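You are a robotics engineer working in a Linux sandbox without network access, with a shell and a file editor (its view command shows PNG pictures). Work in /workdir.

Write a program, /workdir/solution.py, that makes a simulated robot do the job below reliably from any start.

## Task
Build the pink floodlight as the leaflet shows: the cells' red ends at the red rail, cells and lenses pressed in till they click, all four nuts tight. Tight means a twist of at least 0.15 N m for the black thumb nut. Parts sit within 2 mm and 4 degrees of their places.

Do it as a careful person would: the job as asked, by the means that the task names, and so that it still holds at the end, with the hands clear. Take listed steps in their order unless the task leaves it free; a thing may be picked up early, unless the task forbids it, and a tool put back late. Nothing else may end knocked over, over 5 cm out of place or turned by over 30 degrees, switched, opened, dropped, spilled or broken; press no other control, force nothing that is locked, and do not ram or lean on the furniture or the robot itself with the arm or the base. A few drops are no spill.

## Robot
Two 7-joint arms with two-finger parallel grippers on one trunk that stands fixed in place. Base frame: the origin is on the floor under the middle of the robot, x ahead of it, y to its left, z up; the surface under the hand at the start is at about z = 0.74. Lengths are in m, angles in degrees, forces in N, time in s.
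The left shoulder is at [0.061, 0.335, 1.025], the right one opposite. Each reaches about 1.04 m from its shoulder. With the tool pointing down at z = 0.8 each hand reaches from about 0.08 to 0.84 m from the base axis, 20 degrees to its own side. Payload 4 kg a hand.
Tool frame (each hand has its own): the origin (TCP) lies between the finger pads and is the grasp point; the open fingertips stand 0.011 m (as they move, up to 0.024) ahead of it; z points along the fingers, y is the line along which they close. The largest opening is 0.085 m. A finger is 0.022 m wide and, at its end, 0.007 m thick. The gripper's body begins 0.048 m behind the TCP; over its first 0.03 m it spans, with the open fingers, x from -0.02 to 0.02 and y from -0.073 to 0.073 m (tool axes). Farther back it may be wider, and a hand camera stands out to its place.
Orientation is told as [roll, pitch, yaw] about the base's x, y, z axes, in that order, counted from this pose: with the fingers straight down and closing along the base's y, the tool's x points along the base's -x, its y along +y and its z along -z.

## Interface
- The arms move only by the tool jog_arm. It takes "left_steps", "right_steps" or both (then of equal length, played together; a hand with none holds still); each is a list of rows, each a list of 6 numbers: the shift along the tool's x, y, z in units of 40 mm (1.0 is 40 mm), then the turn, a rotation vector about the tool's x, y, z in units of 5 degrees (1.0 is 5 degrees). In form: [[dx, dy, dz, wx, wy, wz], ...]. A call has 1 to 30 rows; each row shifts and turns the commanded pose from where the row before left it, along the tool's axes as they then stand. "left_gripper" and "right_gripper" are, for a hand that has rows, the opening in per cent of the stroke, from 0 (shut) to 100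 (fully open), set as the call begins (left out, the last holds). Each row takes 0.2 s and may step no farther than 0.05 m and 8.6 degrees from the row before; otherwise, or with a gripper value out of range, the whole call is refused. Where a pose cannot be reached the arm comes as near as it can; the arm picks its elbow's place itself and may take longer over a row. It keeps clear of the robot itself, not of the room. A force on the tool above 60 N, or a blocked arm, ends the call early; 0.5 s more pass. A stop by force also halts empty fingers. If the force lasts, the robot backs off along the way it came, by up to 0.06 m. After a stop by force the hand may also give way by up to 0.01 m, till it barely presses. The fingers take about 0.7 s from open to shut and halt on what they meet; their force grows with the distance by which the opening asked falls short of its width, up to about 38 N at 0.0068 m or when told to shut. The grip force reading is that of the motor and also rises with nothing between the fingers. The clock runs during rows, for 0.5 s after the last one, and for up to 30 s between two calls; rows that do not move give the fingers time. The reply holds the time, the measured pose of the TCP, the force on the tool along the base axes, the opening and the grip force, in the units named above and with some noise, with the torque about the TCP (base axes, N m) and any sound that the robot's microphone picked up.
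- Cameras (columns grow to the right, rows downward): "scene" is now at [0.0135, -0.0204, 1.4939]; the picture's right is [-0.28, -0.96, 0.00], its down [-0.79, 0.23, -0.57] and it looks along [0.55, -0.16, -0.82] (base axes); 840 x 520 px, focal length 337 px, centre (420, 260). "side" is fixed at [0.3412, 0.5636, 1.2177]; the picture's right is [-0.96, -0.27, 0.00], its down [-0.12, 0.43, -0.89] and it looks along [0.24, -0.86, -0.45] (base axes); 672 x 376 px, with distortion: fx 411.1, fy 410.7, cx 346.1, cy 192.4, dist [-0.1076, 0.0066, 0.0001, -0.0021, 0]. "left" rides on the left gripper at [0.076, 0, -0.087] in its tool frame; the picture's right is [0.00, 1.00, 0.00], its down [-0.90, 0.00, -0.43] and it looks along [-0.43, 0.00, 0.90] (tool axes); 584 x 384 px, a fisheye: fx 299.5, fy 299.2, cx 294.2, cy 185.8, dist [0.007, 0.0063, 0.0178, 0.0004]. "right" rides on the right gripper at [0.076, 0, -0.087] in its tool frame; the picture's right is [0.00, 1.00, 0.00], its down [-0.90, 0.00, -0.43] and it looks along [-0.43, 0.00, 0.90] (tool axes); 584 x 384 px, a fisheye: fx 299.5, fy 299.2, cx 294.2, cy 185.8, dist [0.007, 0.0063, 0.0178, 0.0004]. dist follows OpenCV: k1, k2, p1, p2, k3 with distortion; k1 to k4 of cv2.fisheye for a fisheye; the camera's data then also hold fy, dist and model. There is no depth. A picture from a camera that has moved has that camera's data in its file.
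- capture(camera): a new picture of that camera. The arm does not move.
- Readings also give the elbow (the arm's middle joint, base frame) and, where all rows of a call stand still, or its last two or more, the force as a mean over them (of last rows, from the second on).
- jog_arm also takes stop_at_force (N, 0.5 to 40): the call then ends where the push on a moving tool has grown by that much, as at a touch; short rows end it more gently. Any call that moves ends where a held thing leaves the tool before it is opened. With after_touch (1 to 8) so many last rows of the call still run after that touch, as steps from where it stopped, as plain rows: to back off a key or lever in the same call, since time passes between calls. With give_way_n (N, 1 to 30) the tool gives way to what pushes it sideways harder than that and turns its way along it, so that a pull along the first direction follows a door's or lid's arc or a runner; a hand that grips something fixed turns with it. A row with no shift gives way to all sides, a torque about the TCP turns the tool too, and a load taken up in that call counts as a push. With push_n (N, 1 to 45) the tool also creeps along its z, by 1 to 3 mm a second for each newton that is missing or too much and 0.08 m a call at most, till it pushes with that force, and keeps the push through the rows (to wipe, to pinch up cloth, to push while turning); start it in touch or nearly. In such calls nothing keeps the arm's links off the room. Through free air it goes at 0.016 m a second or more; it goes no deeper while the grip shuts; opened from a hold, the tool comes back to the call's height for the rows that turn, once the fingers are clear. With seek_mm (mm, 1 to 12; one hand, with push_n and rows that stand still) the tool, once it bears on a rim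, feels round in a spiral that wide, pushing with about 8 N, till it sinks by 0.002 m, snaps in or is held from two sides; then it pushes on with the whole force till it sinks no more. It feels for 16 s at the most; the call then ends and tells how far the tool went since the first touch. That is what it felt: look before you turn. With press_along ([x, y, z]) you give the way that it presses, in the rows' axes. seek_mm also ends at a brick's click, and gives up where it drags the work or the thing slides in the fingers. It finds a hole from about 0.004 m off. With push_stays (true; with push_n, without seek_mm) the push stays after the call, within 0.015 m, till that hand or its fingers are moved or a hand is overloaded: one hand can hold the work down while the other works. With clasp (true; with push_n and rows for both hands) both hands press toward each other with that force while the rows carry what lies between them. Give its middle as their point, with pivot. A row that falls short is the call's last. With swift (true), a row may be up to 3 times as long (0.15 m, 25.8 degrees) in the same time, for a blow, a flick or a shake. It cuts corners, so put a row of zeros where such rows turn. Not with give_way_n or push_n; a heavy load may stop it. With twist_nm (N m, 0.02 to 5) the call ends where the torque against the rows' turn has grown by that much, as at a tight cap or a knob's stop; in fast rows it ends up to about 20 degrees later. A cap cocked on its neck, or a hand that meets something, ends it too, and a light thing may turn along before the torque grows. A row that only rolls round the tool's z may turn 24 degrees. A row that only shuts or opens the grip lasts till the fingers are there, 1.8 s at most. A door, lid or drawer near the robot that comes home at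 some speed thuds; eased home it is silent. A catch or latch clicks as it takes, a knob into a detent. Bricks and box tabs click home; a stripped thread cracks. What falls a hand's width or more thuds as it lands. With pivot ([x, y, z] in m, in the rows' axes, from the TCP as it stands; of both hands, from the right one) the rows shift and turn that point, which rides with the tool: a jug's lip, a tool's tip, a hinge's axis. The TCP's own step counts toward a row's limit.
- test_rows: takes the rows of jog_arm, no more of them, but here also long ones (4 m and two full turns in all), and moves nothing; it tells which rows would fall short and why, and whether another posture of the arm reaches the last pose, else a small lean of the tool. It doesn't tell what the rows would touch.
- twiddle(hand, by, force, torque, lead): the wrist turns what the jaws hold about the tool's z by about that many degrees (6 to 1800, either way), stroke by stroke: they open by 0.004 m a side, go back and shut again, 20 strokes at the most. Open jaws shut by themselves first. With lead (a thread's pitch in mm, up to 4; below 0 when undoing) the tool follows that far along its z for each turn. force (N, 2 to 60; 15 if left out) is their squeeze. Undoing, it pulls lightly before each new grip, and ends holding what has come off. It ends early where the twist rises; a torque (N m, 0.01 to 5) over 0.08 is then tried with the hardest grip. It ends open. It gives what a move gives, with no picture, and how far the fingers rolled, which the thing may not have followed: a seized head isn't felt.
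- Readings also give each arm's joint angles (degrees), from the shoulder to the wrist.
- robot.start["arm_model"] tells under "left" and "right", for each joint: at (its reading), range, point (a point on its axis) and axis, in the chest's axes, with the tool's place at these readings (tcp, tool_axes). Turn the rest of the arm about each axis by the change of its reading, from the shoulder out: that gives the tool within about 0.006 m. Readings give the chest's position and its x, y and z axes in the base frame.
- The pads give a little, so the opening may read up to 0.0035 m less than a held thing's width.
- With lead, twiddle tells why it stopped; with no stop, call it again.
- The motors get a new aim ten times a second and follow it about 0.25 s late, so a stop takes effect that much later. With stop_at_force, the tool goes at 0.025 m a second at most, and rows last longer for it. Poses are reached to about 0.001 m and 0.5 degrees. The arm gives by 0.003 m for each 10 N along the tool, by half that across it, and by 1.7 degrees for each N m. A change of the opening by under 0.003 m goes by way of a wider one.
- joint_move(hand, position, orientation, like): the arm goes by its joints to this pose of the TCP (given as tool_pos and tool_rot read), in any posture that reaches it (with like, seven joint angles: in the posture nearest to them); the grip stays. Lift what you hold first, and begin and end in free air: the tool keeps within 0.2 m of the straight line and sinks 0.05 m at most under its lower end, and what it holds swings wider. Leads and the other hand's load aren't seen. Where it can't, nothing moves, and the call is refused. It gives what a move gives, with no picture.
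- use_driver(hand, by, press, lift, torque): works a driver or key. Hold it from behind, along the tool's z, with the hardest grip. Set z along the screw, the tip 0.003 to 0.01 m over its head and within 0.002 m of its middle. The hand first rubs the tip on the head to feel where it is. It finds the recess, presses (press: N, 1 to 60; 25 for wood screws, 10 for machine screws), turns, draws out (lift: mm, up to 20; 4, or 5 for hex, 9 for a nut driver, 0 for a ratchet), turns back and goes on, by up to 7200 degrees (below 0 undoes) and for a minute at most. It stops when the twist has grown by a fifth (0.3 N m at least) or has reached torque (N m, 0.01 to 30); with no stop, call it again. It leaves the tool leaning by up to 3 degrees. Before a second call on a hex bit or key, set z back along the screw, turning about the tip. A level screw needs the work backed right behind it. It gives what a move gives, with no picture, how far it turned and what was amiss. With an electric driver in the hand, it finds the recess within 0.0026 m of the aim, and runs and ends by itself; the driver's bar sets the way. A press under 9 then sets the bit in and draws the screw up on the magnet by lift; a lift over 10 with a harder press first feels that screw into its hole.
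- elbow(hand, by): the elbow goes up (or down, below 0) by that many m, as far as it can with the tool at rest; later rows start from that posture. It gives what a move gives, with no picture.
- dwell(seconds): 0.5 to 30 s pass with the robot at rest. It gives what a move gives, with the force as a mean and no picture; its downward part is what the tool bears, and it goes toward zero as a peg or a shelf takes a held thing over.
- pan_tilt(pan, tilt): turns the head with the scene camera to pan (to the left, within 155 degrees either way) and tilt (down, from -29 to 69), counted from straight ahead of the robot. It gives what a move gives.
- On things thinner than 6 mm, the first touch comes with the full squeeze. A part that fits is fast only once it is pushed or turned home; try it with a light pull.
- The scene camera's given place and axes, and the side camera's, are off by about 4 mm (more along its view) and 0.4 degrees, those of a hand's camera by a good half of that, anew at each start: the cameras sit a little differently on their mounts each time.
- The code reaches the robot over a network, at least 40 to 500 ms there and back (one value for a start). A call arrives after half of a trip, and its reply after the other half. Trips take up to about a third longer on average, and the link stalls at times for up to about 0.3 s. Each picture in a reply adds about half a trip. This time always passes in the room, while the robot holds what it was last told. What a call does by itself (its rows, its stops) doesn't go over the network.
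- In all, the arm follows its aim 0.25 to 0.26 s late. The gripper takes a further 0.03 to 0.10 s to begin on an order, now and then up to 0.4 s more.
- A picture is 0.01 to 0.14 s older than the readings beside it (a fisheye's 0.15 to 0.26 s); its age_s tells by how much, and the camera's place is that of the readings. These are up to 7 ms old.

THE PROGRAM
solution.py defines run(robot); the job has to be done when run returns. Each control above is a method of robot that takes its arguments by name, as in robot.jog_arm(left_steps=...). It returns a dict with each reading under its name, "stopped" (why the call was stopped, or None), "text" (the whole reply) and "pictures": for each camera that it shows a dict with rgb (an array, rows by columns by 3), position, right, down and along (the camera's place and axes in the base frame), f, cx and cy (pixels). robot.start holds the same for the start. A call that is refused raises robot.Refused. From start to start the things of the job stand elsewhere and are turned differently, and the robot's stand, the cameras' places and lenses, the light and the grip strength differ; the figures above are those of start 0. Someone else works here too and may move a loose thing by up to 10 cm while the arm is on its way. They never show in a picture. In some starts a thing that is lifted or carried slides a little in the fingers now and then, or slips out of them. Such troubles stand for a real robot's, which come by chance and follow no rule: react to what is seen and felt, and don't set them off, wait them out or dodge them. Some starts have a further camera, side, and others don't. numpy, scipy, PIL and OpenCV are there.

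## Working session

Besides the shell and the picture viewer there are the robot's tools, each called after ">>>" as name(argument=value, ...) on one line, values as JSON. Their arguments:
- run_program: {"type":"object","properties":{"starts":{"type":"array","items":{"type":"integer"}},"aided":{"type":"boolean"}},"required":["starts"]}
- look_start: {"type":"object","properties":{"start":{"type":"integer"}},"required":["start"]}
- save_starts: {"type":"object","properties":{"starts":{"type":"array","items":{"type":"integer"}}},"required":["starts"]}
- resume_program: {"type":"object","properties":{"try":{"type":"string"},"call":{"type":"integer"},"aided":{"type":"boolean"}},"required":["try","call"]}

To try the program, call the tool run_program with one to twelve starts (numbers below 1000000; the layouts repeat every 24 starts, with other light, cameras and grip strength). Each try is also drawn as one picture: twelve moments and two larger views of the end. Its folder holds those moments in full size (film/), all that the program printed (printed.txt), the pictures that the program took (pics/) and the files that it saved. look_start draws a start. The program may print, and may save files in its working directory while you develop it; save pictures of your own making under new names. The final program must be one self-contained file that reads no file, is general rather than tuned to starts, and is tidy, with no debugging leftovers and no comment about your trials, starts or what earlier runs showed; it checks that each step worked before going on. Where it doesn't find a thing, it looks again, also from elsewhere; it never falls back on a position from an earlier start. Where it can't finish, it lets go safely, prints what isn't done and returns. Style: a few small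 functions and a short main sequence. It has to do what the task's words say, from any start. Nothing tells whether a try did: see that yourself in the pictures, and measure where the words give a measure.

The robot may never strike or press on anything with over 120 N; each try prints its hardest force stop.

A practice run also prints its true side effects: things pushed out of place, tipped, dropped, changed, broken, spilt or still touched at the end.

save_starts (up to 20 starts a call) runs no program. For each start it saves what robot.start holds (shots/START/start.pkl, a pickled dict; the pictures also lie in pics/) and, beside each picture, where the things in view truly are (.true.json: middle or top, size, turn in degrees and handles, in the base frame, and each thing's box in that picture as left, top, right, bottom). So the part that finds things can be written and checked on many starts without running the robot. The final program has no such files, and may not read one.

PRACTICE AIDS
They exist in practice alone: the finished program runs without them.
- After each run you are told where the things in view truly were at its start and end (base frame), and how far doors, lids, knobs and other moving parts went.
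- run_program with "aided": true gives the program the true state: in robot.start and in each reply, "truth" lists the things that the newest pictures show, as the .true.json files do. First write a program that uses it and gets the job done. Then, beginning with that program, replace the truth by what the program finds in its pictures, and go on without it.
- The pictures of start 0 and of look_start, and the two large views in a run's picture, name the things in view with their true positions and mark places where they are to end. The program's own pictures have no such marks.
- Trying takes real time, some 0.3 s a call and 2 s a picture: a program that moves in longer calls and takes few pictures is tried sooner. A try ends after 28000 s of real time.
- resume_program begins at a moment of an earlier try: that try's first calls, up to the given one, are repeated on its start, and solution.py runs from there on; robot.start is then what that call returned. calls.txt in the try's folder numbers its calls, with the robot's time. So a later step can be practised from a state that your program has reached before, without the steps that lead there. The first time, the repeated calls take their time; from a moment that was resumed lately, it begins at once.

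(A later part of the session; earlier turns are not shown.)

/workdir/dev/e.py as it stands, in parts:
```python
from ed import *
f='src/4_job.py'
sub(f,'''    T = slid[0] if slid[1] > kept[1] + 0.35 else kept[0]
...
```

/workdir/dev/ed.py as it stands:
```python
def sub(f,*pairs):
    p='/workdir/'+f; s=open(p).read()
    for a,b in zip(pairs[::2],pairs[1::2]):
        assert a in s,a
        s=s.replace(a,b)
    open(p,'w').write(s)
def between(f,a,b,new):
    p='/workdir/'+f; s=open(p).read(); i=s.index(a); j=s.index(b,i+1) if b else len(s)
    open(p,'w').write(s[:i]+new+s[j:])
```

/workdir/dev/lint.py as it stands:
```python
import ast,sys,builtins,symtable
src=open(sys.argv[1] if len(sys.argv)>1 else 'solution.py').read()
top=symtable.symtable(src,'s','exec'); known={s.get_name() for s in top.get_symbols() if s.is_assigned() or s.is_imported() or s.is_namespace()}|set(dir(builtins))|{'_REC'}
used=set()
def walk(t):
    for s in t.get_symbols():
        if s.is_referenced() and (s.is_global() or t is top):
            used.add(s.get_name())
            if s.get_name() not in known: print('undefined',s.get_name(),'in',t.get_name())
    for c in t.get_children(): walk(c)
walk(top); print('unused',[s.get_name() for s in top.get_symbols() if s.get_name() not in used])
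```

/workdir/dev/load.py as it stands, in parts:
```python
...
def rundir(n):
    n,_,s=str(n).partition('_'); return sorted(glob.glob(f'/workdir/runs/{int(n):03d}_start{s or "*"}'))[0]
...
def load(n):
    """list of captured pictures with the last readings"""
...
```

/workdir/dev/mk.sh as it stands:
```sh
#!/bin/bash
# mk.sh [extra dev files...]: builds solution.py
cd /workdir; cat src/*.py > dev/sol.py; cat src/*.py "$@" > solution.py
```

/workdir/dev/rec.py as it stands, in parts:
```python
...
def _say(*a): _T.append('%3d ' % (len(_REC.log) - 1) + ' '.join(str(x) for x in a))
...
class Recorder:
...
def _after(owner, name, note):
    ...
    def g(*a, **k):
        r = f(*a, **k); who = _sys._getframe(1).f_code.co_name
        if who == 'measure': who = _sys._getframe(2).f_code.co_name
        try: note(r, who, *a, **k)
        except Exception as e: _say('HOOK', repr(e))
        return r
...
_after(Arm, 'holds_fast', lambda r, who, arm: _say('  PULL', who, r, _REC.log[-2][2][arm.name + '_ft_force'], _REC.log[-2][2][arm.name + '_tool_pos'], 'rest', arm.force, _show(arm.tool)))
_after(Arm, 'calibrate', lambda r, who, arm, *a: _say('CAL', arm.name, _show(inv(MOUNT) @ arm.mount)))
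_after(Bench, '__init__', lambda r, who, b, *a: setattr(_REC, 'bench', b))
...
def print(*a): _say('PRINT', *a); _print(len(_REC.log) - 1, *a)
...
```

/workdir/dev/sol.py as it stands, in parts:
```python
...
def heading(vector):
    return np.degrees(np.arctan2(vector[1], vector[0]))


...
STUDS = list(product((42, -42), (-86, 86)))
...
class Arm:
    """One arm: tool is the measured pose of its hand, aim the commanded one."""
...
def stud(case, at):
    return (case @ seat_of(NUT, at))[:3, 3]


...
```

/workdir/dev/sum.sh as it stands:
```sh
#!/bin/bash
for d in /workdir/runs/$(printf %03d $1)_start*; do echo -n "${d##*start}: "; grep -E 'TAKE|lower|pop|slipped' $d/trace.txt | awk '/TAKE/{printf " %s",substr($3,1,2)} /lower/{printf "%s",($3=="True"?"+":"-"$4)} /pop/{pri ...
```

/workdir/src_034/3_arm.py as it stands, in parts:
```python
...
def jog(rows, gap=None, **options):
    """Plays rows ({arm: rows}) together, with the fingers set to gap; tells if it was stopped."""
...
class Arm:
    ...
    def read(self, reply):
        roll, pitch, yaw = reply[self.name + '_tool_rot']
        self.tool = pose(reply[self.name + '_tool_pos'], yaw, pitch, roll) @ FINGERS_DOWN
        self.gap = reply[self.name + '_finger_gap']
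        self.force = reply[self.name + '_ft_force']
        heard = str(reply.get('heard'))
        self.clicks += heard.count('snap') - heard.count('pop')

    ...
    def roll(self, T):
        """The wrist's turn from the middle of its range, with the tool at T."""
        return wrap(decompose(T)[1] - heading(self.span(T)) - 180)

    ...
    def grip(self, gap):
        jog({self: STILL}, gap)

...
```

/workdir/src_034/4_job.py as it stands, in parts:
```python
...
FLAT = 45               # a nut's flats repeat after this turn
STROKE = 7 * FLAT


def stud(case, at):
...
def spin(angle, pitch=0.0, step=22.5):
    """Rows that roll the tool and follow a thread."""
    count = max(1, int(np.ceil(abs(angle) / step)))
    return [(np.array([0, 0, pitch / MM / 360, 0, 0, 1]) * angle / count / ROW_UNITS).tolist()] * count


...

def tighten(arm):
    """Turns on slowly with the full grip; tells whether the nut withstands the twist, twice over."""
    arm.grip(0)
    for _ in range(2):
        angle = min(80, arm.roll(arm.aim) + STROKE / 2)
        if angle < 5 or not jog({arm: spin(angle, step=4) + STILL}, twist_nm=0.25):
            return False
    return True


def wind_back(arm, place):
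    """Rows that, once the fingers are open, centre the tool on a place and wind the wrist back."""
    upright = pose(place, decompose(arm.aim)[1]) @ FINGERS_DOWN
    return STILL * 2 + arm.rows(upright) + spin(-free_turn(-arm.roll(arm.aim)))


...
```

```bash
cd /workdir; cat > dev/t44.py <<'E'
from load import *
from sol import *
import types,sys
allv=[]
for d in sorted(sum([glob.glob('/workdir/runs/%s_*'%a) for a in sys.argv[1:]],[])):
    log=pickle.load(open(d+'/log.pkl','rb')); st=pickle.load(open(d+'/states.pkl','rb'))
    cy=lambda c: heading(pickle.loads(st[c])['case'][:3,0])
    def which(c,n):
        C=pickle.loads(st[c])['case']; return min(STUDS,key=lambda at:norm(stud(C,at)-log[c][2][n+'_tool_pos']))
    s={};e={};g={}
    for l in open(d+'/trace.txt'):
        if 'PULL start_thread True' in l:
            c=int(l.split()[0])-3; n='left' if 'left_steps' in log[c][1] else 'right'
            A=Arm(types.SimpleNamespace(start=log[c][2]),n); s[which(c,n)]=heading(A.tool[:3,1])-cy(c); g[which(c,n)]=A.gap
    for c,(name,kw,r) in enumerate(log):
        for n in ('left','right'):
            if n+'_steps' in kw and abs(kw.get(n+'_gripper',0)*.85-36)<1.5 and len(kw[n+'_steps'])==1 and len(pickle.loads(st[c])['fitted']['nut'])==4:
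                A=Arm(types.SimpleNamespace(start=log[c-1][2]),n); nxt=[i for i in range(c,len(log)) if log[i][0]=='capture'][0]
                e[which(c,n)]=heading(A.tool[:3,1])-cy(nxt+1)
    v=[(s[at]-e[at])%45 for at in STUDS if at in e]; allv+=v
    print(d[-11:],np.round(v),[round(g[at]*1000,1) for at in STUDS if at in e])
E
python dev/t44.py 030 034
```

```text
030_start42 [ 1. 37. 23. 15.] [24.8, 23.4, 23.6, 23.9]
030_start43 [23. 20. 19. 17.] [22.6, 23.0, 23.0, 24.0]
030_start44 [ 1. 20. 32. 25.] [25.0, 25.0, 23.0, 23.2]
030_start45 [25. 38. 23. 22.] [23.1, 25.0, 23.2, 23.2]
030_start46 [21.  1. 13. 36.] [23.1, 24.9, 23.9, 24.0]
030_start47 [ 5. 22. 38. 27.] [24.8, 24.6, 24.4, 23.4]
030_start48 [14. 23.  9. 41.] [24.2, 23.2, 24.4, 23.9]
030_start49 [27. 44. 17.  5.] [23.8, 25.0, 23.0, 24.9]
030_start50 [27. 34. 29. 43.] [23.1, 24.5, 23.9, 24.1]
030_start51 [23. 22. 25.  9.] [23.0, 23.2, 23.2, 24.5]
030_start52 [35. 34. 41. 44.] [24.9, 24.5, 25.1, 24.9]
030_start53 [23. 12.  3. 24.] [23.3, 24.8, 24.6, 23.2]
034_start54 [39. 25. 29.  5.] [23.4, 24.3, 24.3, 24.8]
034_start55 [24. 23. 20. 17.] [23.3, 23.6, 23.3, 24.1]
034_start56 [29. 26. 43. 44.] [22.6, 23.3, 24.4, 24.7]
034_start57 [25. 43.  0. 34.] [23.1, 24.8, 24.8, 24.1]
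034_start58 [36. 22. 33. 23.] [24.4, 23.0, 24.7, 23.2]
034_start59 [43. 11. 42. 19.] [25.0, 24.4, 24.8, 24.0]
034_start60 [30. 27. 31.  9.] [23.3, 23.1, 24.1, 24.2]
034_start61 [27. 43. 37.  4.] [23.2, 24.9, 23.3, 25.1]
034_start62 [41. 26. 24. 23.] [23.6, 23.3, 23.2, 22.7]
034_start63 [ 4. 26. 27. 15.] [24.5, 23.0, 24.2, 24.8]
034_start64 [43. 21.  3. 26.] [24.9, 23.1, 24.7, 23.2]
034_start65 [29.  2. 10. 13.] [23.1, 23.2, 24.2, 24.3]
```

```bash
cd /workdir && cat > dev/t45.py <<'E'
import pickle,sys
from load import *
log=pickle.load(open(rundir(sys.argv[1])+'/log.pkl','rb'))
for i,(n,kw,r) in enumerate(log):
    if 'twist_nm' in kw and (r['stopped'] or kw['twist_nm']>.2) or (i and 'twist_nm' in log[min(i+1,len(log)-1)][1] and 0 in (kw.get('left_gripper'),kw.get('right_gripper'))):
        print(i,kw.get('twist_nm'),[k[0] for k in kw if 'steps' in k],str(r['stopped'])[11:30],r['left_tool_rot'][2],r['right_tool_rot'][2],'M',r['left_moment'][2],r['right_moment'][2],'gap',r['left_finger_gap'],r['right_finger_gap'])
E
python dev/t45.py 34_65; grep PULL runs/034_start65/trace.txt | cut -c1-170; grep -B3 "PULL" runs/034_start65/trace.txt | grep jog | cut -c1-170
```

```text
480 0.1 ['l', 'r'] row 15 (left hand): 58.0 101.7 M -0.07 -0.07 gap 0.0234 0.0232
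481 None ['l']  58.4 101.9 M -0.05 0.02 gap 0.0234 0.0232
482 0.25 ['l'] row 6 (left hand):  40.4 101.9 M -0.14 0.03 gap 0.0234 0.0232
483 0.25 ['l'] row 3 (left hand):  38.1 101.9 M -0.12 0.02 gap 0.0234 0.0232
484 None ['r']  38.4 101.9 M -0.11 0.01 gap 0.0234 0.0232
485 0.25 ['r'] row 8 (right hand): 38.5 76.5 M -0.02 -0.13 gap 0.0234 0.0232
486 0.25 ['r'] row 2 (right hand): 38.5 74.9 M 0.05 -0.15 gap 0.0234 0.0232
515 0.1 ['l', 'r'] row 15 (right hand) 64.7 112.4 M -0.06 0.08 gap 0.0232 0.0233
516 None ['l']  65.0 112.3 M -0.02 0.07 gap 0.0232 0.0233
517 0.25 ['l'] row 7 (left hand):  43.4 112.3 M -0.11 0.05 gap 0.0232 0.0233
518 0.25 ['l'] row 2 (left hand):  41.3 112.3 M -0.1 0.08 gap 0.0231 0.0233
519 None ['r']  41.5 112.3 M 0.01 0.01 gap 0.0231 0.0233
520 0.25 ['r'] row 4 (right hand): 41.6 101.9 M -0.06 -0.13 gap 0.0231 0.0233
521 0.25 ['r'] row 2 (right hand): 41.7 100.3 M -0.04 -0.24 gap 0.0231 0.0227
362   PULL start_thread True [-0.2, 0.8, -6.4] [0.7237, -0.1408, 0.837] rest [0.6, -2.1, -1.6] 724.3 -141.0 836.0 | 179.9 -3.0 0.4
388   PULL start_thread True [-0.4, -0.5, -6.1] [0.7232, 0.0326, 0.8389] rest [0.6, 1.3, -3.3] 723.8 33.1 836.7 | 179.7 -6.3 -44.2
414   PULL start_thread True [-0.5, -0.9, -4.4] [0.6421, -0.142, 0.836] rest [0.3, -2.2, -1.3] 642.2 -141.3 834.7 | -179.7 -0.3 1.2
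440   PULL start_thread True [-0.6, 0.4, -3.7] [0.6402, 0.0308, 0.8342] rest [-0.1, -0.1, -1.0] 640.3 31.0 834.0 | 179.9 -0.4 15.9
359     jog r t 551.1 {'stop_at_force': 4} [0.724, -0.1411, 0.838] [0.0, 3.2, -149.9] F [0.1, -0.2, 0.6] M 0.02 g 0.0231 STOP
385     jog l t 588.7 {'stop_at_force': 4} [0.7224, 0.033, 0.8353] [0.1, 5.7, 165.7] F [0.5, 1.0, -2.6] M -0.01 g 0.0232 STOP
411     jog r t 627.7 {'stop_at_force': 4} [0.6419, -0.1404, 0.8348] [0.0, 0.2, -149.3] F [0.2, 0.0, 0.0] M 0.02 g 0.0242 STOP
437     jog r t 665.7 {'stop_at_force': 4} [0.6402, 0.0306, 0.8342] [0.3, 0.4, -134.1] F [1.0, 1.1, 0.2] M -0.01 g 0.0243 STOP
```

```bash
cd /workdir && python - <<'E'
import pickle,glob,numpy as np
out=[]
for d in sorted(glob.glob('/workdir/runs/026_*')+glob.glob('/workdir/runs/030_*')+glob.glob('/workdir/runs/034_*')):
    log=pickle.load(open(d+'/log.pkl','rb'))
    f={n:[r[n+'_grip_force'] for _,k,r in log if k.get('twist_nm')==0.25 and n+'_steps' in k] for n in ('left','right')}
    if f['left']: out.append((round(np.median(f['left'])),round(np.median(f['right'])),d[-2:]))
print(sorted(out))
E
cd dev; python - <<'E'
from ed import *
between('src/4_job.py',"def tighten(arm):","def wind_back",
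'''def tighten(arm):
    """Turns on in small steps with the full grip; tells whether the nut has come to be tight."""
    arm.grip(0)
    twists = [0.0, 0.0]
    while arm.roll(arm.aim) > -STROKE / 2 and len(twists) < 25:
        jog({arm: spin(4)})
        twists.append(arm.moment[2])
        if np.mean(twists[-3:]) > TIGHT:
            return True
    return False


''')
sub('src/4_job.py',"STROKE = 7 * FLAT\n","STROKE = 7 * FLAT\nTIGHT = 0.24            # N m: the twist that is asked for, 0.15, with room for the readings' noise\n")
sub('src/3_arm.py',"        self.force = reply[self.name + '_ft_force']\n","        self.force, self.moment = reply[self.name + '_ft_force'], reply[self.name + '_moment']\n")
sub('dev/rec.py',"_after(Arm, 'calibrate'","""def _tight(r, who, arm):
    n = arm.name; l = list(takewhile(lambda e: n + '_gripper' not in e[1], _REC.log[::-1]))[::-1]
    _say('TIGHTEN', n, r, 'grip', l and l[-1][2][n + '_grip_force'], 'gap', arm.gap, *['%d' % round(100 * e[2][n + '_moment'][2]) for e in l])
_after(globals(), 'tighten', _tight)
_after(Arm, 'calibrate'""")
E
```

```text
[(19, 19, '57'), (20, 20, '55'), (21, 21, '43'), (21, 21, '65'), (21, 23, '58'), (22, 22, '38'), (24, 25, '30'), (25, 25, '53'), (25, 26, '40'), (26, 25, '59'), (27, 26, '33'), (30, 30, '39'), (30, 30, '45'), (30, 30, '52'), (32, 31, '47'), (32, 32, '61'), (33, 33, '44'), (33, 33, '49'), (33, 33, '56'), (33, 33, '64'), (35, 34, '60'), (37, 37, '41'), (37, 37, '54'), (38, 38, '31'), (38, 38, '34'), (38, 38, '35'), (38, 38, '63'), (40, 40, '42'), (40, 40, '46'), (40, 40, '51'), (41, 40, '36'), (41, 41, '48'), (41, 41, '62'), (43, 42, '50')]
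```

```bash
cd /workdir && dev/mk.sh dev/rec.py && python dev/lint.py
```

```text
unused ['_restore']
```

>>> run_program(starts=[66,67,68,69,70,71,72,73,74,75,76,77])

```text
start 66: the program ran to its end; ended at 976 s after 544 calls; force stops 0; side effects: none; picture: runs/037_start66/film.png
truly, at the start (base frame, m): floodlight case middle [0.719, -0.158, 0.775], turned -90.0 degrees; lamp board middle [0.546, -0.436, 0.748], turned 60.0 degrees; pink filter middle [0.759, -0.383, 0.746], turned -90.0 degrees; front frame middle [0.759, 0.067, 0.751], turned -90.0 degrees; lithium cell middle [0.598, 0.19, 0.754], turned 0.0 degrees; lithium cell middle [0.611, 0.098, 0.759], turned 93.0 degrees; lithium cell middle [0.555, 0.032, 0.749], turned 15.0 degrees; lamp lens middle [0.556, -0.056, 0.749], turned -144.0 degrees; lamp lens middle [0.505, -0.044, 0.749], turned -120.0 degrees; lamp lens middle [0.543, -0.178, 0.749], turned -77.0 degrees; lamp lens middle [0.606, -0.039, 0.749], turned 15.0 degrees; lamp lens middle [0.511, -0.143, 0.749], turned -15.0 degrees; lamp lens middle [0.612, -0.271, 0.749], turned -86.0 degrees; black thumb nut middle [0.517, -0.248, 0.748], turned -76.0 degrees; black thumb nut middle [0.499, -0.34, 0.748], turned 5.0 degrees; black thumb nut middle [0.582, -0.207, 0.748], turned -116.0 degrees
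truly, at the end (base frame, m): floodlight case middle [0.722, -0.161, 0.775], turned -89.0 degrees; lamp board middle [0.723, -0.161, 0.776], turned 91.0 degrees; pink filter middle [0.722, -0.161, 0.796], turned 91.0 degrees; front frame middle [0.722, -0.16, 0.807], turned -89.0 degrees; lithium cell middle [0.722, -0.161, 0.757], turned -89.0 degrees; lithium cell middle [0.722, -0.123, 0.757], turned -89.0 degrees; lithium cell middle [0.723, -0.199, 0.757], turned -89.0 degrees; lamp lens middle [0.747, -0.16, 0.779], turned -173.0 degrees; lamp lens middle [0.699, -0.162, 0.779], turned -155.0 degrees; lamp lens middle [0.746, -0.12, 0.779], turned -89.0 degrees; lamp lens middle [0.7, -0.202, 0.779], turned -11.0 degrees; lamp lens middle [0.698, -0.122, 0.779], turned -28.0 degrees; lamp lens middle [0.748, -0.2, 0.779], turned -86.0 degrees; black thumb nut middle [0.682, -0.248, 0.809], turned -89.0 degrees; black thumb nut middle [0.679, -0.076, 0.809], turned -10.0 degrees; black thumb nut middle [0.766, -0.246, 0.809], turned -141.0 degrees
542 The floodlight is built.
real 2198 cpu 28

start 67: the program ran to its end; ended at 1052 s after 601 calls; force stops 0; side effects: none; picture: runs/037_start67/film.png
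truly, at the start (base frame, m): floodlight case middle [0.683, -0.123, 0.775], turned -90.0 degrees; lamp board middle [0.547, -0.427, 0.748], turned -79.0 degrees; pink filter middle [0.723, -0.348, 0.746], turned -90.0 degrees; front frame middle [0.712, 0.11, 0.751], turned -85.0 degrees; lithium cell middle [0.614, 0.287, 0.749], turned -120.0 degrees; lithium cell middle [0.493, 0.064, 0.749], turned -157.0 degrees; lithium cell middle [0.583, 0.085, 0.759], turned -90.0 degrees; lamp lens middle [0.457, 0.004, 0.749], turned 28.0 degrees; lamp lens middle [0.461, -0.065, 0.749], turned -108.0 degrees; lamp lens middle [0.492, -0.1, 0.749], turned -86.0 degrees; lamp lens middle [0.531, -0.021, 0.749], turned -44.0 degrees; lamp lens middle [0.56, -0.05, 0.749], turned 171.0 degrees; lamp lens middle [0.605, -0.179, 0.749], turned -119.0 degrees; black thumb nut middle [0.457, -0.187, 0.748], turned -102.0 degrees; black thumb nut middle [0.501, -0.255, 0.748], turned 25.0 degrees; black thumb nut middle [0.512, -0.173, 0.748], turned -59.0 degrees
truly, at the end (base frame, m): floodlight case middle [0.686, -0.124, 0.775], turned -89.0 degrees; lamp board middle [0.685, -0.124, 0.776], turned 90.0 degrees; pink filter middle [0.685, -0.124, 0.796], turned 90.0 degrees; front frame middle [0.685, -0.123, 0.807], turned -89.0 degrees; lithium cell middle [0.685, -0.086, 0.757], turned -89.0 degrees; lithium cell middle [0.686, -0.162, 0.757], turned -89.0 degrees; lithium cell middle [0.686, -0.124, 0.757], turned -90.0 degrees; lamp lens middle [0.661, -0.084, 0.779], turned 29.0 degrees; lamp lens middle [0.709, -0.164, 0.779], turned -123.0 degrees; lamp lens middle [0.661, -0.124, 0.779], turned -120.0 degrees; lamp lens middle [0.709, -0.084, 0.779], turned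 -75.0 degrees; lamp lens middle [0.709, -0.124, 0.779], turned 124.0 degrees; lamp lens middle [0.661, -0.164, 0.779], turned -107.0 degrees; black thumb nut middle [0.643, -0.038, 0.809], turned -96.0 degrees; black thumb nut middle [0.644, -0.21, 0.809], turned 14.0 degrees; black thumb nut middle [0.727, -0.037, 0.809], turned -48.0 degrees
437 the nut has shifted in the fingers; trying again
599 The floodlight is built.
real 2346 cpu 33

start 68: the program ran to its end; ended at 1129 s after 550 calls; force stops 0; side effects: none; picture: runs/037_start68/film.png
truly, at the start (base frame, m): floodlight case middle [0.719, -0.087, 0.775], turned -90.0 degrees; lamp board middle [0.603, -0.347, 0.748], turned -76.0 degrees; pink filter middle [0.767, -0.326, 0.746], turned -97.0 degrees; front frame middle [0.759, 0.138, 0.751], turned -90.0 degrees; lithium cell middle [0.624, 0.266, 0.749], turned -43.0 degrees; lithium cell middle [0.513, 0.185, 0.749], turned 66.0 degrees; lithium cell middle [0.613, 0.124, 0.759], turned -91.0 degrees; lamp lens middle [0.507, 0.039, 0.749], turned -35.0 degrees; lamp lens middle [0.565, 0.054, 0.749], turned -89.0 degrees; lamp lens middle [0.499, -0.189, 0.749], turned -111.0 degrees; lamp lens middle [0.64, 0.049, 0.749], turned -65.0 degrees; lamp lens middle [0.565, -0.026, 0.749], turned -109.0 degrees; lamp lens middle [0.616, -0.116, 0.749], turned -102.0 degrees; black thumb nut middle [0.54, -0.105, 0.748], turned -84.0 degrees; black thumb nut middle [0.499, -0.258, 0.748], turned 70.0 degrees; black thumb nut middle [0.563, -0.157, 0.748], turned -78.0 degrees
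truly, at the end (base frame, m): floodlight case middle [0.723, -0.091, 0.775], turned -90.0 degrees; lamp board middle [0.724, -0.091, 0.776], turned 90.0 degrees; pink filter middle [0.724, -0.091, 0.796], turned -90.0 degrees; front frame middle [0.723, -0.09, 0.807], turned -90.0 degrees; lithium cell middle [0.723, -0.053, 0.757], turned 90.0 degrees; lithium cell middle [0.723, -0.129, 0.757], turned -90.0 degrees; lithium cell middle [0.723, -0.091, 0.757], turned -90.0 degrees; lamp lens middle [0.748, -0.091, 0.779], turned -78.0 degrees; lamp lens middle [0.748, -0.131, 0.779], turned -128.0 degrees; lamp lens middle [0.7, -0.051, 0.779], turned -126.0 degrees; lamp lens middle [0.7, -0.131, 0.779], turned -140.0 degrees; lamp lens middle [0.748, -0.051, 0.779], turned -135.0 degrees; lamp lens middle [0.7, -0.091, 0.779], turned -116.0 degrees; black thumb nut middle [0.765, -0.177, 0.809], turned -123.0 degrees; black thumb nut middle [0.682, -0.005, 0.809], turned 63.0 degrees; black thumb nut middle [0.766, -0.005, 0.809], turned -72.0 degrees
548 The floodlight is built.
real 2356 cpu 29

start 69: the program ran to its end; ended at 1004 s after 580 calls; force stops 0; side effects: none; picture: runs/037_start69/film.png
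truly, at the start (base frame, m): floodlight case middle [0.683, -0.052, 0.775], turned -90.0 degrees; lamp board middle [0.571, -0.314, 0.748], turned -88.0 degrees; pink filter middle [0.726, -0.292, 0.746], turned -95.0 degrees; front frame middle [0.723, 0.173, 0.751], turned -90.0 degrees; lithium cell middle [0.612, 0.299, 0.749], turned 104.0 degrees; lithium cell middle [0.486, 0.051, 0.749], turned -130.0 degrees; lithium cell middle [0.596, 0.159, 0.759], turned -81.0 degrees; lamp lens middle [0.487, 0.139, 0.749], turned -53.0 degrees; lamp lens middle [0.544, 0.098, 0.749], turned 21.0 degrees; lamp lens middle [0.466, -0.023, 0.749], turned 55.0 degrees; lamp lens middle [0.582, 0.063, 0.749], turned 16.0 degrees; lamp lens middle [0.528, -0.006, 0.749], turned -99.0 degrees; lamp lens middle [0.56, -0.05, 0.749], turned -112.0 degrees; black thumb nut middle [0.495, -0.117, 0.748], turned -89.0 degrees; black thumb nut middle [0.48, -0.18, 0.748], turned -92.0 degrees; black thumb nut middle [0.616, -0.18, 0.748], turned -100.0 degrees
truly, at the end (base frame, m): floodlight case middle [0.684, -0.055, 0.775], turned -90.0 degrees; lamp board middle [0.685, -0.055, 0.776], turned -90.0 degrees; pink filter middle [0.684, -0.055, 0.796], turned -90.0 degrees; front frame middle [0.683, -0.055, 0.807], turned -90.0 degrees; lithium cell middle [0.684, -0.093, 0.757], turned -90.0 degrees; lithium cell middle [0.685, -0.017, 0.757], turned -90.0 degrees; lithium cell middle [0.684, -0.055, 0.757], turned -90.0 degrees; lamp lens middle [0.66, -0.094, 0.779], turned -96.0 degrees; lamp lens middle [0.709, -0.015, 0.779], turned -23.0 degrees; lamp lens middle [0.661, -0.054, 0.779], turned 11.0 degrees; lamp lens middle [0.709, -0.055, 0.779], turned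 3.0 degrees; lamp lens middle [0.708, -0.095, 0.779], turned -129.0 degrees; lamp lens middle [0.661, -0.014, 0.779], turned -143.0 degrees; black thumb nut middle [0.726, -0.141, 0.809], turned -114.0 degrees; black thumb nut middle [0.643, 0.031, 0.809], turned -96.0 degrees; black thumb nut middle [0.642, -0.141, 0.809], turned -141.0 degrees
340 the nut has shifted in the fingers; trying again
578 The floodlight is built.
real 2272 cpu 32

start 70: the program ran to its end; ended at 1183 s after 564 calls; force stops 0; side effects: none; picture: runs/037_start70/film.png
truly, at the start (base frame, m): floodlight case middle [0.683, -0.123, 0.775], turned -90.0 degrees; lamp board middle [0.572, -0.378, 0.748], turned -90.0 degrees; pink filter middle [0.723, -0.352, 0.746], turned -90.0 degrees; front frame middle [0.727, 0.095, 0.751], turned -87.0 degrees; lithium cell middle [0.611, 0.268, 0.749], turned 160.0 degrees; lithium cell middle [0.48, 0.167, 0.749], turned -118.0 degrees; lithium cell middle [0.516, 0.086, 0.754], turned -80.0 degrees; lamp lens middle [0.443, 0.021, 0.749], turned -85.0 degrees; lamp lens middle [0.487, -0.051, 0.749], turned -95.0 degrees; lamp lens middle [0.462, -0.105, 0.749], turned 15.0 degrees; lamp lens middle [0.576, -0.025, 0.749], turned -110.0 degrees; lamp lens middle [0.53, -0.075, 0.749], turned -93.0 degrees; lamp lens middle [0.56, -0.108, 0.749], turned -107.0 degrees; black thumb nut middle [0.481, -0.175, 0.748], turned -84.0 degrees; black thumb nut middle [0.628, -0.275, 0.748], turned -60.0 degrees; black thumb nut middle [0.551, -0.171, 0.748], turned -90.0 degrees
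truly, at the end (base frame, m): floodlight case middle [0.687, -0.124, 0.775], turned -90.0 degrees; lamp board middle [0.687, -0.125, 0.776], turned 90.0 degrees; pink filter middle [0.687, -0.125, 0.796], turned 90.0 degrees; front frame middle [0.686, -0.124, 0.807], turned -90.0 degrees; lithium cell middle [0.687, -0.162, 0.757], turned -90.0 degrees; lithium cell middle [0.687, -0.086, 0.757], turned -90.0 degrees; lithium cell middle [0.687, -0.124, 0.757], turned -90.0 degrees; lamp lens middle [0.663, -0.165, 0.779], turned -155.0 degrees; lamp lens middle [0.663, -0.125, 0.779], turned -124.0 degrees; lamp lens middle [0.711, -0.165, 0.779], turned -4.0 degrees; lamp lens middle [0.663, -0.085, 0.779], turned -138.0 degrees; lamp lens middle [0.711, -0.125, 0.779], turned -123.0 degrees; lamp lens middle [0.711, -0.085, 0.779], turned -138.0 degrees; black thumb nut middle [0.644, -0.038, 0.809], turned -75.0 degrees; black thumb nut middle [0.645, -0.21, 0.809], turned -83.0 degrees; black thumb nut middle [0.729, -0.21, 0.809], turned -108.0 degrees
562 The floodlight is built.
real 2468 cpu 31

start 71: the program ran to its end; ended at 1157 s after 598 calls; force stops 0; side effects: none; picture: runs/037_start71/film.png
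truly, at the start (base frame, m): floodlight case middle [0.683, -0.123, 0.775], turned -90.0 degrees; lamp board middle [0.517, -0.443, 0.748], turned 15.0 degrees; pink filter middle [0.718, -0.369, 0.746], turned -93.0 degrees; front frame middle [0.733, 0.117, 0.751], turned -95.0 degrees; lithium cell middle [0.634, 0.236, 0.749], turned 28.0 degrees; lithium cell middle [0.545, 0.162, 0.759], turned 98.0 degrees; lithium cell middle [0.551, 0.12, 0.759], turned -82.0 degrees; lamp lens middle [0.501, 0.007, 0.749], turned 110.0 degrees; lamp lens middle [0.491, -0.064, 0.749], turned -84.0 degrees; lamp lens middle [0.515, -0.149, 0.749], turned -82.0 degrees; lamp lens middle [0.57, 0.04, 0.749], turned -68.0 degrees; lamp lens middle [0.555, -0.058, 0.749], turned -91.0 degrees; lamp lens middle [0.608, -0.076, 0.749], turned -113.0 degrees; black thumb nut middle [0.518, -0.289, 0.748], turned -104.0 degrees; black thumb nut middle [0.471, -0.226, 0.748], turned -62.0 degrees; black thumb nut middle [0.617, -0.29, 0.748], turned -118.0 degrees
truly, at the end (base frame, m): floodlight case middle [0.684, -0.122, 0.775], turned -90.0 degrees; lamp board middle [0.685, -0.122, 0.776], turned 90.0 degrees; pink filter middle [0.684, -0.122, 0.796], turned -90.0 degrees; front frame middle [0.684, -0.122, 0.807], turned -90.0 degrees; lithium cell middle [0.685, -0.084, 0.757], turned -90.0 degrees; lithium cell middle [0.684, -0.16, 0.757], turned -90.0 degrees; lithium cell middle [0.684, -0.122, 0.757], turned -90.0 degrees; lamp lens middle [0.708, -0.162, 0.779], turned 54.0 degrees; lamp lens middle [0.661, -0.082, 0.779], turned -114.0 degrees; lamp lens middle [0.661, -0.122, 0.779], turned -99.0 degrees; lamp lens middle [0.709, -0.122, 0.779], turned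 -109.0 degrees; lamp lens middle [0.709, -0.082, 0.779], turned -168.0 degrees; lamp lens middle [0.66, -0.162, 0.779], turned -81.0 degrees; black thumb nut middle [0.643, -0.036, 0.809], turned -105.0 degrees; black thumb nut middle [0.642, -0.208, 0.809], turned -111.0 degrees; black thumb nut middle [0.727, -0.036, 0.809], turned -118.0 degrees
439 the nut has shifted in the fingers; trying again
596 The floodlight is built.
real 2380 cpu 32

start 72: the program ran to its end; ended at 1117 s after 610 calls; force stops 0; side effects: none; picture: runs/037_start72/film.png
truly, at the start (base frame, m): floodlight case middle [0.683, -0.193, 0.775], turned -90.0 degrees; lamp board middle [0.528, -0.495, 0.748], turned 178.0 degrees; pink filter middle [0.72, -0.426, 0.746], turned -92.0 degrees; front frame middle [0.711, 0.03, 0.751], turned -86.0 degrees; lithium cell middle [0.483, 0.124, 0.749], turned -128.0 degrees; lithium cell middle [0.582, 0.067, 0.759], turned 91.0 degrees; lithium cell middle [0.49, 0.013, 0.749], turned 53.0 degrees; lamp lens middle [0.492, -0.092, 0.749], turned 11.0 degrees; lamp lens middle [0.471, -0.289, 0.749], turned -162.0 degrees; lamp lens middle [0.472, -0.186, 0.749], turned -113.0 degrees; lamp lens middle [0.557, -0.064, 0.749], turned -95.0 degrees; lamp lens middle [0.547, -0.123, 0.749], turned 150.0 degrees; lamp lens middle [0.578, -0.223, 0.749], turned -78.0 degrees; black thumb nut middle [0.485, -0.238, 0.748], turned -116.0 degrees; black thumb nut middle [0.479, -0.351, 0.748], turned -104.0 degrees; black thumb nut middle [0.622, -0.337, 0.748], turned -64.0 degrees
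truly, at the end (base frame, m): floodlight case middle [0.687, -0.197, 0.775], turned -90.0 degrees; lamp board middle [0.687, -0.198, 0.776], turned -90.0 degrees; pink filter middle [0.687, -0.198, 0.796], turned 90.0 degrees; front frame middle [0.687, -0.197, 0.807], turned -90.0 degrees; lithium cell middle [0.687, -0.197, 0.757], turned -90.0 degrees; lithium cell middle [0.687, -0.159, 0.757], turned -90.0 degrees; lithium cell middle [0.688, -0.235, 0.757], turned -90.0 degrees; lamp lens middle [0.711, -0.198, 0.779], turned -20.0 degrees; lamp lens middle [0.663, -0.198, 0.779], turned -175.0 degrees; lamp lens middle [0.664, -0.238, 0.779], turned -126.0 degrees; lamp lens middle [0.712, -0.238, 0.779], turned -122.0 degrees; lamp lens middle [0.711, -0.158, 0.779], turned 127.0 degrees; lamp lens middle [0.663, -0.158, 0.779], turned -94.0 degrees; black thumb nut middle [0.73, -0.283, 0.809], turned -161.0 degrees; black thumb nut middle [0.729, -0.111, 0.809], turned -114.0 degrees; black thumb nut middle [0.646, -0.284, 0.809], turned -95.0 degrees
259 the lens is no longer where it was; trying again
298 a part slipped out of the right hand; trying again
319 a part slipped out of the right hand; trying again
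608 The floodlight is built.
real 2403 cpu 34

start 73: the program ran to its end; ended at 965 s after 549 calls; force stops 0; side effects: none; picture: runs/037_start73/film.png
truly, at the start (base frame, m): floodlight case middle [0.683, -0.052, 0.775], turned -90.0 degrees; lamp board middle [0.573, -0.309, 0.748], turned -83.0 degrees; pink filter middle [0.723, -0.277, 0.746], turned -90.0 degrees; front frame middle [0.701, 0.166, 0.751], turned -87.0 degrees; lithium cell middle [0.579, 0.334, 0.749], turned -139.0 degrees; lithium cell middle [0.495, 0.228, 0.749], turned 46.0 degrees; lithium cell middle [0.58, 0.147, 0.759], turned -102.0 degrees; lamp lens middle [0.453, 0.07, 0.749], turned -96.0 degrees; lamp lens middle [0.503, 0.034, 0.749], turned -70.0 degrees; lamp lens middle [0.48, -0.131, 0.749], turned 78.0 degrees; lamp lens middle [0.538, 0.072, 0.749], turned -168.0 degrees; lamp lens middle [0.513, -0.021, 0.749], turned -85.0 degrees; lamp lens middle [0.567, 0.025, 0.749], turned -72.0 degrees; black thumb nut middle [0.504, -0.087, 0.748], turned -86.0 degrees; black thumb nut middle [0.458, -0.063, 0.748], turned 45.0 degrees; black thumb nut middle [0.551, -0.1, 0.748], turned -90.0 degrees
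truly, at the end (base frame, m): floodlight case middle [0.684, -0.05, 0.775], turned -89.0 degrees; lamp board middle [0.684, -0.051, 0.776], turned 91.0 degrees; pink filter middle [0.683, -0.051, 0.796], turned -89.0 degrees; front frame middle [0.683, -0.05, 0.807], turned -89.0 degrees; lithium cell middle [0.684, -0.012, 0.757], turned -89.0 degrees; lithium cell middle [0.685, -0.088, 0.757], turned -89.0 degrees; lithium cell middle [0.684, -0.05, 0.757], turned -89.0 degrees; lamp lens middle [0.659, -0.011, 0.779], turned -95.0 degrees; lamp lens middle [0.707, -0.01, 0.779], turned -157.0 degrees; lamp lens middle [0.66, -0.091, 0.779], turned 53.0 degrees; lamp lens middle [0.708, -0.05, 0.779], turned 152.0 degrees; lamp lens middle [0.708, -0.09, 0.779], turned -121.0 degrees; lamp lens middle [0.66, -0.051, 0.779], turned -101.0 degrees; black thumb nut middle [0.725, 0.036, 0.809], turned -85.0 degrees; black thumb nut middle [0.643, -0.137, 0.809], turned 40.0 degrees; black thumb nut middle [0.727, -0.136, 0.809], turned -111.0 degrees
547 The floodlight is built.
real 2211 cpu 29

start 74: the program ran to its end; ended at 1143 s after 546 calls; force stops 0; side effects: none; picture: runs/037_start74/film.png
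truly, at the start (base frame, m): floodlight case middle [0.721, -0.022, 0.775], turned -80.0 degrees; lamp board middle [0.571, -0.35, 0.748], turned -24.0 degrees; pink filter middle [0.753, -0.27, 0.746], turned -43.0 degrees; front frame middle [0.747, 0.214, 0.751], turned -83.0 degrees; lithium cell middle [0.523, 0.3, 0.749], turned -20.0 degrees; lithium cell middle [0.619, 0.234, 0.759], turned 90.0 degrees; lithium cell middle [0.619, 0.192, 0.759], turned -90.0 degrees; lamp lens middle [0.553, 0.134, 0.749], turned -37.0 degrees; lamp lens middle [0.531, 0.081, 0.749], turned -89.0 degrees; lamp lens middle [0.483, -0.111, 0.749], turned -153.0 degrees; lamp lens middle [0.535, 0.008, 0.749], turned 111.0 degrees; lamp lens middle [0.58, 0.06, 0.749], turned -39.0 degrees; lamp lens middle [0.635, -0.098, 0.749], turned -97.0 degrees; black thumb nut middle [0.529, -0.064, 0.748], turned -90.0 degrees; black thumb nut middle [0.521, -0.175, 0.748], turned -116.0 degrees; black thumb nut middle [0.587, -0.064, 0.748], turned -90.0 degrees
truly, at the end (base frame, m): floodlight case middle [0.723, -0.025, 0.775], turned -80.0 degrees; lamp board middle [0.723, -0.025, 0.776], turned -80.0 degrees; pink filter middle [0.723, -0.025, 0.796], turned -80.0 degrees; front frame middle [0.722, -0.025, 0.807], turned -80.0 degrees; lithium cell middle [0.716, 0.013, 0.757], turned -80.0 degrees; lithium cell middle [0.729, -0.062, 0.757], turned -80.0 degrees; lithium cell middle [0.723, -0.025, 0.757], turned -80.0 degrees; lamp lens middle [0.74, 0.018, 0.779], turned 0.0 degrees; lamp lens middle [0.747, -0.021, 0.779], turned -124.0 degrees; lamp lens middle [0.7, -0.029, 0.779], turned -146.0 degrees; lamp lens middle [0.706, -0.069, 0.779], turned 81.0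 degrees; lamp lens middle [0.754, -0.06, 0.779], turned -59.0 degrees; lamp lens middle [0.693, 0.01, 0.779], turned -116.0 degrees; black thumb nut middle [0.749, 0.067, 0.809], turned -82.0 degrees; black thumb nut middle [0.667, 0.053, 0.809], turned -147.0 degrees; black thumb nut middle [0.779, -0.102, 0.809], turned -112.0 degrees
544 The floodlight is built.
real 2424 cpu 29

start 75: the program ran to its end; ended at 1090 s after 606 calls; force stops 0; side effects: none; picture: runs/037_start75/film.png
truly, at the start (base frame, m): floodlight case middle [0.719, -0.158, 0.775], turned -90.0 degrees; lamp board middle [0.572, -0.446, 0.748], turned 99.0 degrees; pink filter middle [0.769, -0.39, 0.746], turned 142.0 degrees; front frame middle [0.759, 0.067, 0.751], turned -90.0 degrees; lithium cell middle [0.517, 0.168, 0.749], turned 174.0 degrees; lithium cell middle [0.622, 0.149, 0.759], turned 110.0 degrees; lithium cell middle [0.606, 0.054, 0.755], turned 164.0 degrees; lamp lens middle [0.502, -0.203, 0.749], turned 40.0 degrees; lamp lens middle [0.51, -0.05, 0.749], turned 83.0 degrees; lamp lens middle [0.549, 0.006, 0.749], turned -73.0 degrees; lamp lens middle [0.625, -0.022, 0.749], turned -57.0 degrees; lamp lens middle [0.589, -0.062, 0.749], turned -61.0 degrees; lamp lens middle [0.55, -0.147, 0.749], turned -53.0 degrees; black thumb nut middle [0.55, -0.271, 0.748], turned -151.0 degrees; black thumb nut middle [0.515, -0.337, 0.748], turned 97.0 degrees; black thumb nut middle [0.585, -0.217, 0.748], turned -99.0 degrees
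truly, at the end (base frame, m): floodlight case middle [0.721, -0.159, 0.775], turned -88.0 degrees; lamp board middle [0.721, -0.159, 0.776], turned -88.0 degrees; pink filter middle [0.721, -0.158, 0.796], turned -88.0 degrees; front frame middle [0.72, -0.158, 0.807], turned -88.0 degrees; lithium cell middle [0.722, -0.197, 0.757], turned -89.0 degrees; lithium cell middle [0.721, -0.159, 0.757], turned -89.0 degrees; lithium cell middle [0.72, -0.121, 0.757], turned -88.0 degrees; lamp lens middle [0.699, -0.199, 0.779], turned 30.0 degrees; lamp lens middle [0.696, -0.119, 0.779], turned 49.0 degrees; lamp lens middle [0.744, -0.118, 0.779], turned -113.0 degrees; lamp lens middle [0.745, -0.158, 0.779], turned -72.0 degrees; lamp lens middle [0.697, -0.159, 0.779], turned -143.0 degrees; lamp lens middle [0.747, -0.198, 0.779], turned -79.0 degrees; black thumb nut middle [0.76, -0.071, 0.809], turned -154.0 degrees; black thumb nut middle [0.676, -0.074, 0.809], turned 64.0 degrees; black thumb nut middle [0.765, -0.243, 0.809], turned -128.0 degrees
367 the nut has shifted in the fingers; trying again
604 The floodlight is built.
real 2448 cpu 36

start 76: the program ran to its end; ended at 1045 s after 555 calls; force stops 0; side effects: none; picture: runs/037_start76/film.png
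truly, at the start (base frame, m): floodlight case middle [0.754, 0.019, 0.775], turned -90.0 degrees; lamp board middle [0.616, -0.322, 0.748], turned 116.0 degrees; pink filter middle [0.794, -0.206, 0.746], turned -90.0 degrees; front frame middle [0.781, 0.237, 0.751], turned -84.0 degrees; lithium cell middle [0.562, 0.338, 0.749], turned -126.0 degrees; lithium cell middle [0.543, 0.244, 0.749], turned -176.0 degrees; lithium cell middle [0.656, 0.272, 0.759], turned -70.0 degrees; lamp lens middle [0.521, 0.187, 0.749], turned 126.0 degrees; lamp lens middle [0.56, 0.154, 0.749], turned 144.0 degrees; lamp lens middle [0.586, -0.13, 0.749], turned -58.0 degrees; lamp lens middle [0.632, 0.184, 0.749], turned -90.0 degrees; lamp lens middle [0.667, 0.137, 0.749], turned -151.0 degrees; lamp lens middle [0.628, -0.014, 0.749], turned -66.0 degrees; black thumb nut middle [0.554, -0.053, 0.748], turned -33.0 degrees; black thumb nut middle [0.665, -0.107, 0.748], turned 145.0 degrees; black thumb nut middle [0.578, 0.083, 0.748], turned -52.0 degrees
truly, at the end (base frame, m): floodlight case middle [0.758, 0.018, 0.775], turned -91.0 degrees; lamp board middle [0.759, 0.018, 0.776], turned 90.0 degrees; pink filter middle [0.758, 0.018, 0.796], turned -91.0 degrees; front frame middle [0.757, 0.018, 0.807], turned -91.0 degrees; lithium cell middle [0.759, 0.056, 0.757], turned 90.0 degrees; lithium cell middle [0.758, -0.02, 0.757], turned -91.0 degrees; lithium cell middle [0.758, 0.018, 0.757], turned -90.0 degrees; lamp lens middle [0.783, 0.058, 0.779], turned 128.0 degrees; lamp lens middle [0.735, 0.058, 0.779], turned 159.0 degrees; lamp lens middle [0.734, -0.022, 0.779], turned -87.0 degrees; lamp lens middle [0.783, 0.018, 0.779], turned -78.0 degrees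; lamp lens middle [0.735, 0.018, 0.779], turned -153.0 degrees; lamp lens middle [0.782, -0.022, 0.779], turned -98.0 degrees; black thumb nut middle [0.716, -0.068, 0.809], turned -47.0 degrees; black thumb nut middle [0.801, 0.103, 0.809], turned 112.0 degrees; black thumb nut middle [0.799, -0.069, 0.809], turned -92.0 degrees
553 The floodlight is built.
real 2365 cpu 29

start 77: the program ran to its end; ended at 1140 s after 639 calls; force stops 0; side effects: none; picture: runs/037_start77/film.png
truly, at the start (base frame, m): floodlight case middle [0.754, -0.123, 0.775], turned -90.0 degrees; lamp board middle [0.649, -0.348, 0.748], turned -90.0 degrees; pink filter middle [0.794, -0.348, 0.746], turned -90.0 degrees; front frame middle [0.794, 0.102, 0.751], turned -90.0 degrees; lithium cell middle [0.568, 0.185, 0.749], turned -1.0 degrees; lithium cell middle [0.648, 0.14, 0.759], turned 84.0 degrees; lithium cell middle [0.565, 0.092, 0.749], turned -29.0 degrees; lamp lens middle [0.53, 0.01, 0.749], turned 65.0 degrees; lamp lens middle [0.521, -0.086, 0.749], turned 10.0 degrees; lamp lens middle [0.57, -0.035, 0.749], turned -97.0 degrees; lamp lens middle [0.666, -0.005, 0.749], turned -68.0 degrees; lamp lens middle [0.622, -0.058, 0.749], turned -90.0 degrees; lamp lens middle [0.648, -0.13, 0.749], turned -62.0 degrees; black thumb nut middle [0.553, -0.17, 0.748], turned -97.0 degrees; black thumb nut middle [0.527, -0.229, 0.748], turned -99.0 degrees; black thumb nut middle [0.622, -0.171, 0.748], turned -90.0 degrees
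truly, at the end (base frame, m): floodlight case middle [0.756, -0.123, 0.775], turned -90.0 degrees; lamp board middle [0.756, -0.123, 0.776], turned -89.0 degrees; pink filter middle [0.755, -0.123, 0.796], turned -89.0 degrees; front frame middle [0.755, -0.122, 0.807], turned -90.0 degrees; lithium cell middle [0.756, -0.161, 0.757], turned 90.0 degrees; lithium cell middle [0.756, -0.123, 0.757], turned -90.0 degrees; lithium cell middle [0.756, -0.085, 0.757], turned 90.0 degrees; lamp lens middle [0.732, -0.163, 0.779], turned 52.0 degrees; lamp lens middle [0.779, -0.082, 0.779], turned 13.0 degrees; lamp lens middle [0.731, -0.083, 0.779], turned -124.0 degrees; lamp lens middle [0.732, -0.123, 0.779], turned -70.0 degrees; lamp lens middle [0.78, -0.122, 0.779], turned -117.0 degrees; lamp lens middle [0.78, -0.162, 0.779], turned -77.0 degrees; black thumb nut middle [0.797, -0.037, 0.809], turned -65.0 degrees; black thumb nut middle [0.713, -0.037, 0.809], turned -99.0 degrees; black thumb nut middle [0.798, -0.209, 0.809], turned -107.0 degrees
69 a part slipped out of the right hand; trying again
240 the lens has shifted in the fingers; trying again
637 The floodlight is built.
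real 2427 cpu 47
```

```bash
cd /workdir && cp -r src src_037 && dev/sum.sh 37 | sed 's/le+ le+ le+ le+ le+ le+/6le/; s/ce+ ce+ ce+/3ce/; s/nu+ nu+ nu+ nu+/4nu/'; grep -c crack runs/037_*/trace.txt | grep -v :0; for s in 66 67 68 69 70 71 72 73 74 75 76 77; do echo -n "$s: "; grep TIGHTEN runs/037_start$s/trace.txt | awk '{printf "%s%d n%d [%s %s %s] ", substr($4,1,1),$6,NF-8,$(NF-2),$(NF-1),$NF}'; echo; done; python dev/t44.py 037
```

```text
66:  3ce bo+ 6le fi+ fr+ 4nu fr fr
67:  3ce bo+ le+ le+ le+ le+ le+ le le+ fi+ fr+ nu+ nu+ nu+ nu nu+ fr fr
68:  3ce bo+ 6le fi+ fr+ 4nu fr fr
69:  3ce bo+ 6le fi+ fr+ nu 4nu fr fr
70:  3ce bo+ le+ le+ le+ le+ le+ le le+ fi+ fr+ 4nu fr fr
71:  3ce bo+ le+ le+ le+ le+ le+ le le+ fi+ fr+ nu+ nu+ nu+ nu nu+ fr fr
72:  3ce bo+ 6le fi(SLIP) fi(SLIP) fi+ fr+ 4nu fr fr
73:  3ce bo+ 6le fi+ fr+ 4nu fr fr
74:  3ce bo+ 6le fi+ fr+ 4nu fr fr
75:  ce+ ce+ ce ce+ bo+ le+ le+(pop) le+ le+ le+ le+ fi+ fr+ nu 4nu fr fr
76:  3ce bo-10.8+ 6le fi+ fr+ 4nu fr fr
77:  ce ce(SLIP) ce+ ce+ ce ce+ bo+ le+ le le+ le+ le+ le+ le+ fi+ fr+ 4nu fr fr
66: T32 n12 [23 26 27] T33 n6 [27 19 32] T32 n6 [19 26 36] T33 n6 [20 29 31] 
67: T34 n8 [21 22 35] T35 n5 [17 29 34] T35 n6 [24 25 30] T30 n16 [24 27 41] 
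68: T30 n12 [28 26 42] T29 n6 [20 33 28] T29 n7 [19 30 39] T29 n9 [23 23 37] 
69: T36 n8 [26 21 36] T36 n7 [27 25 27] T35 n12 [19 26 29] T35 n6 [14 32 33] 
70: T30 n9 [22 28 26] T30 n5 [23 25 28] T30 n7 [22 31 36] T30 n5 [23 24 27] 
71: T32 n9 [22 20 31] T31 n7 [23 21 33] T32 n8 [23 22 34] T31 n6 [24 22 27] 
72: T21 n12 [28 33 27] T21 n7 [25 24 33] F21 n9 [1 -4 0] T20 n4 [18 26 36] T21 n4 [20 26 31] 
73: T38 n14 [20 25 33] T38 n5 [28 25 26] T38 n6 [16 28 30] T39 n6 [24 29 37] 
74: T39 n13 [21 28 34] T39 n6 [25 25 27] T39 n5 [22 24 32] T39 n8 [16 30 37] 
75: T27 n8 [24 26 32] T27 n7 [22 21 36] T26 n12 [22 27 36] T26 n5 [27 26 35] 
76: T28 n11 [16 31 28] T27 n6 [24 27 30] T28 n6 [25 27 31] T24 n15 [24 27 28] 
77: T27 n10 [22 25 31] T27 n6 [24 25 32] T26 n5 [17 28 34] T27 n8 [25 25 35] 
037_start66 [45. 29.  8. 20.] [24.7, 23.0, 24.8, 24.3]
037_start67 [ 5. 27.  1. 29.] [23.4, 23.9, 24.3, 23.6]
037_start68 [42. 36. 14.  6.] [23.4, 23.3, 24.0, 24.8]
037_start69 [32. 17. 14. 14.] [23.5, 24.7, 24.3, 25.0]
037_start70 [26. 31.  1.  9.] [23.2, 23.1, 24.7, 24.8]
037_start71 [10.  6. 30. 37.] [24.6, 24.8, 23.2, 24.0]
037_start72 [20. 32. 45. 26.] [24.3, 23.3, 24.4, 22.8]
037_start73 [30.  4. 14.  2.] [23.2, 24.7, 24.1, 24.6]
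037_start74 [40.  9. 27.] [24.2, 24.7, 23.0]
037_start75 [33. 29. 28. 36.] [23.1, 23.6, 22.6, 23.4]
037_start76 [11.  1. 25. 34.] [24.8, 24.6, 22.8, 23.2]
037_start77 [26. 29. 15. 32.] [22.9, 23.1, 24.0, 24.1]
```

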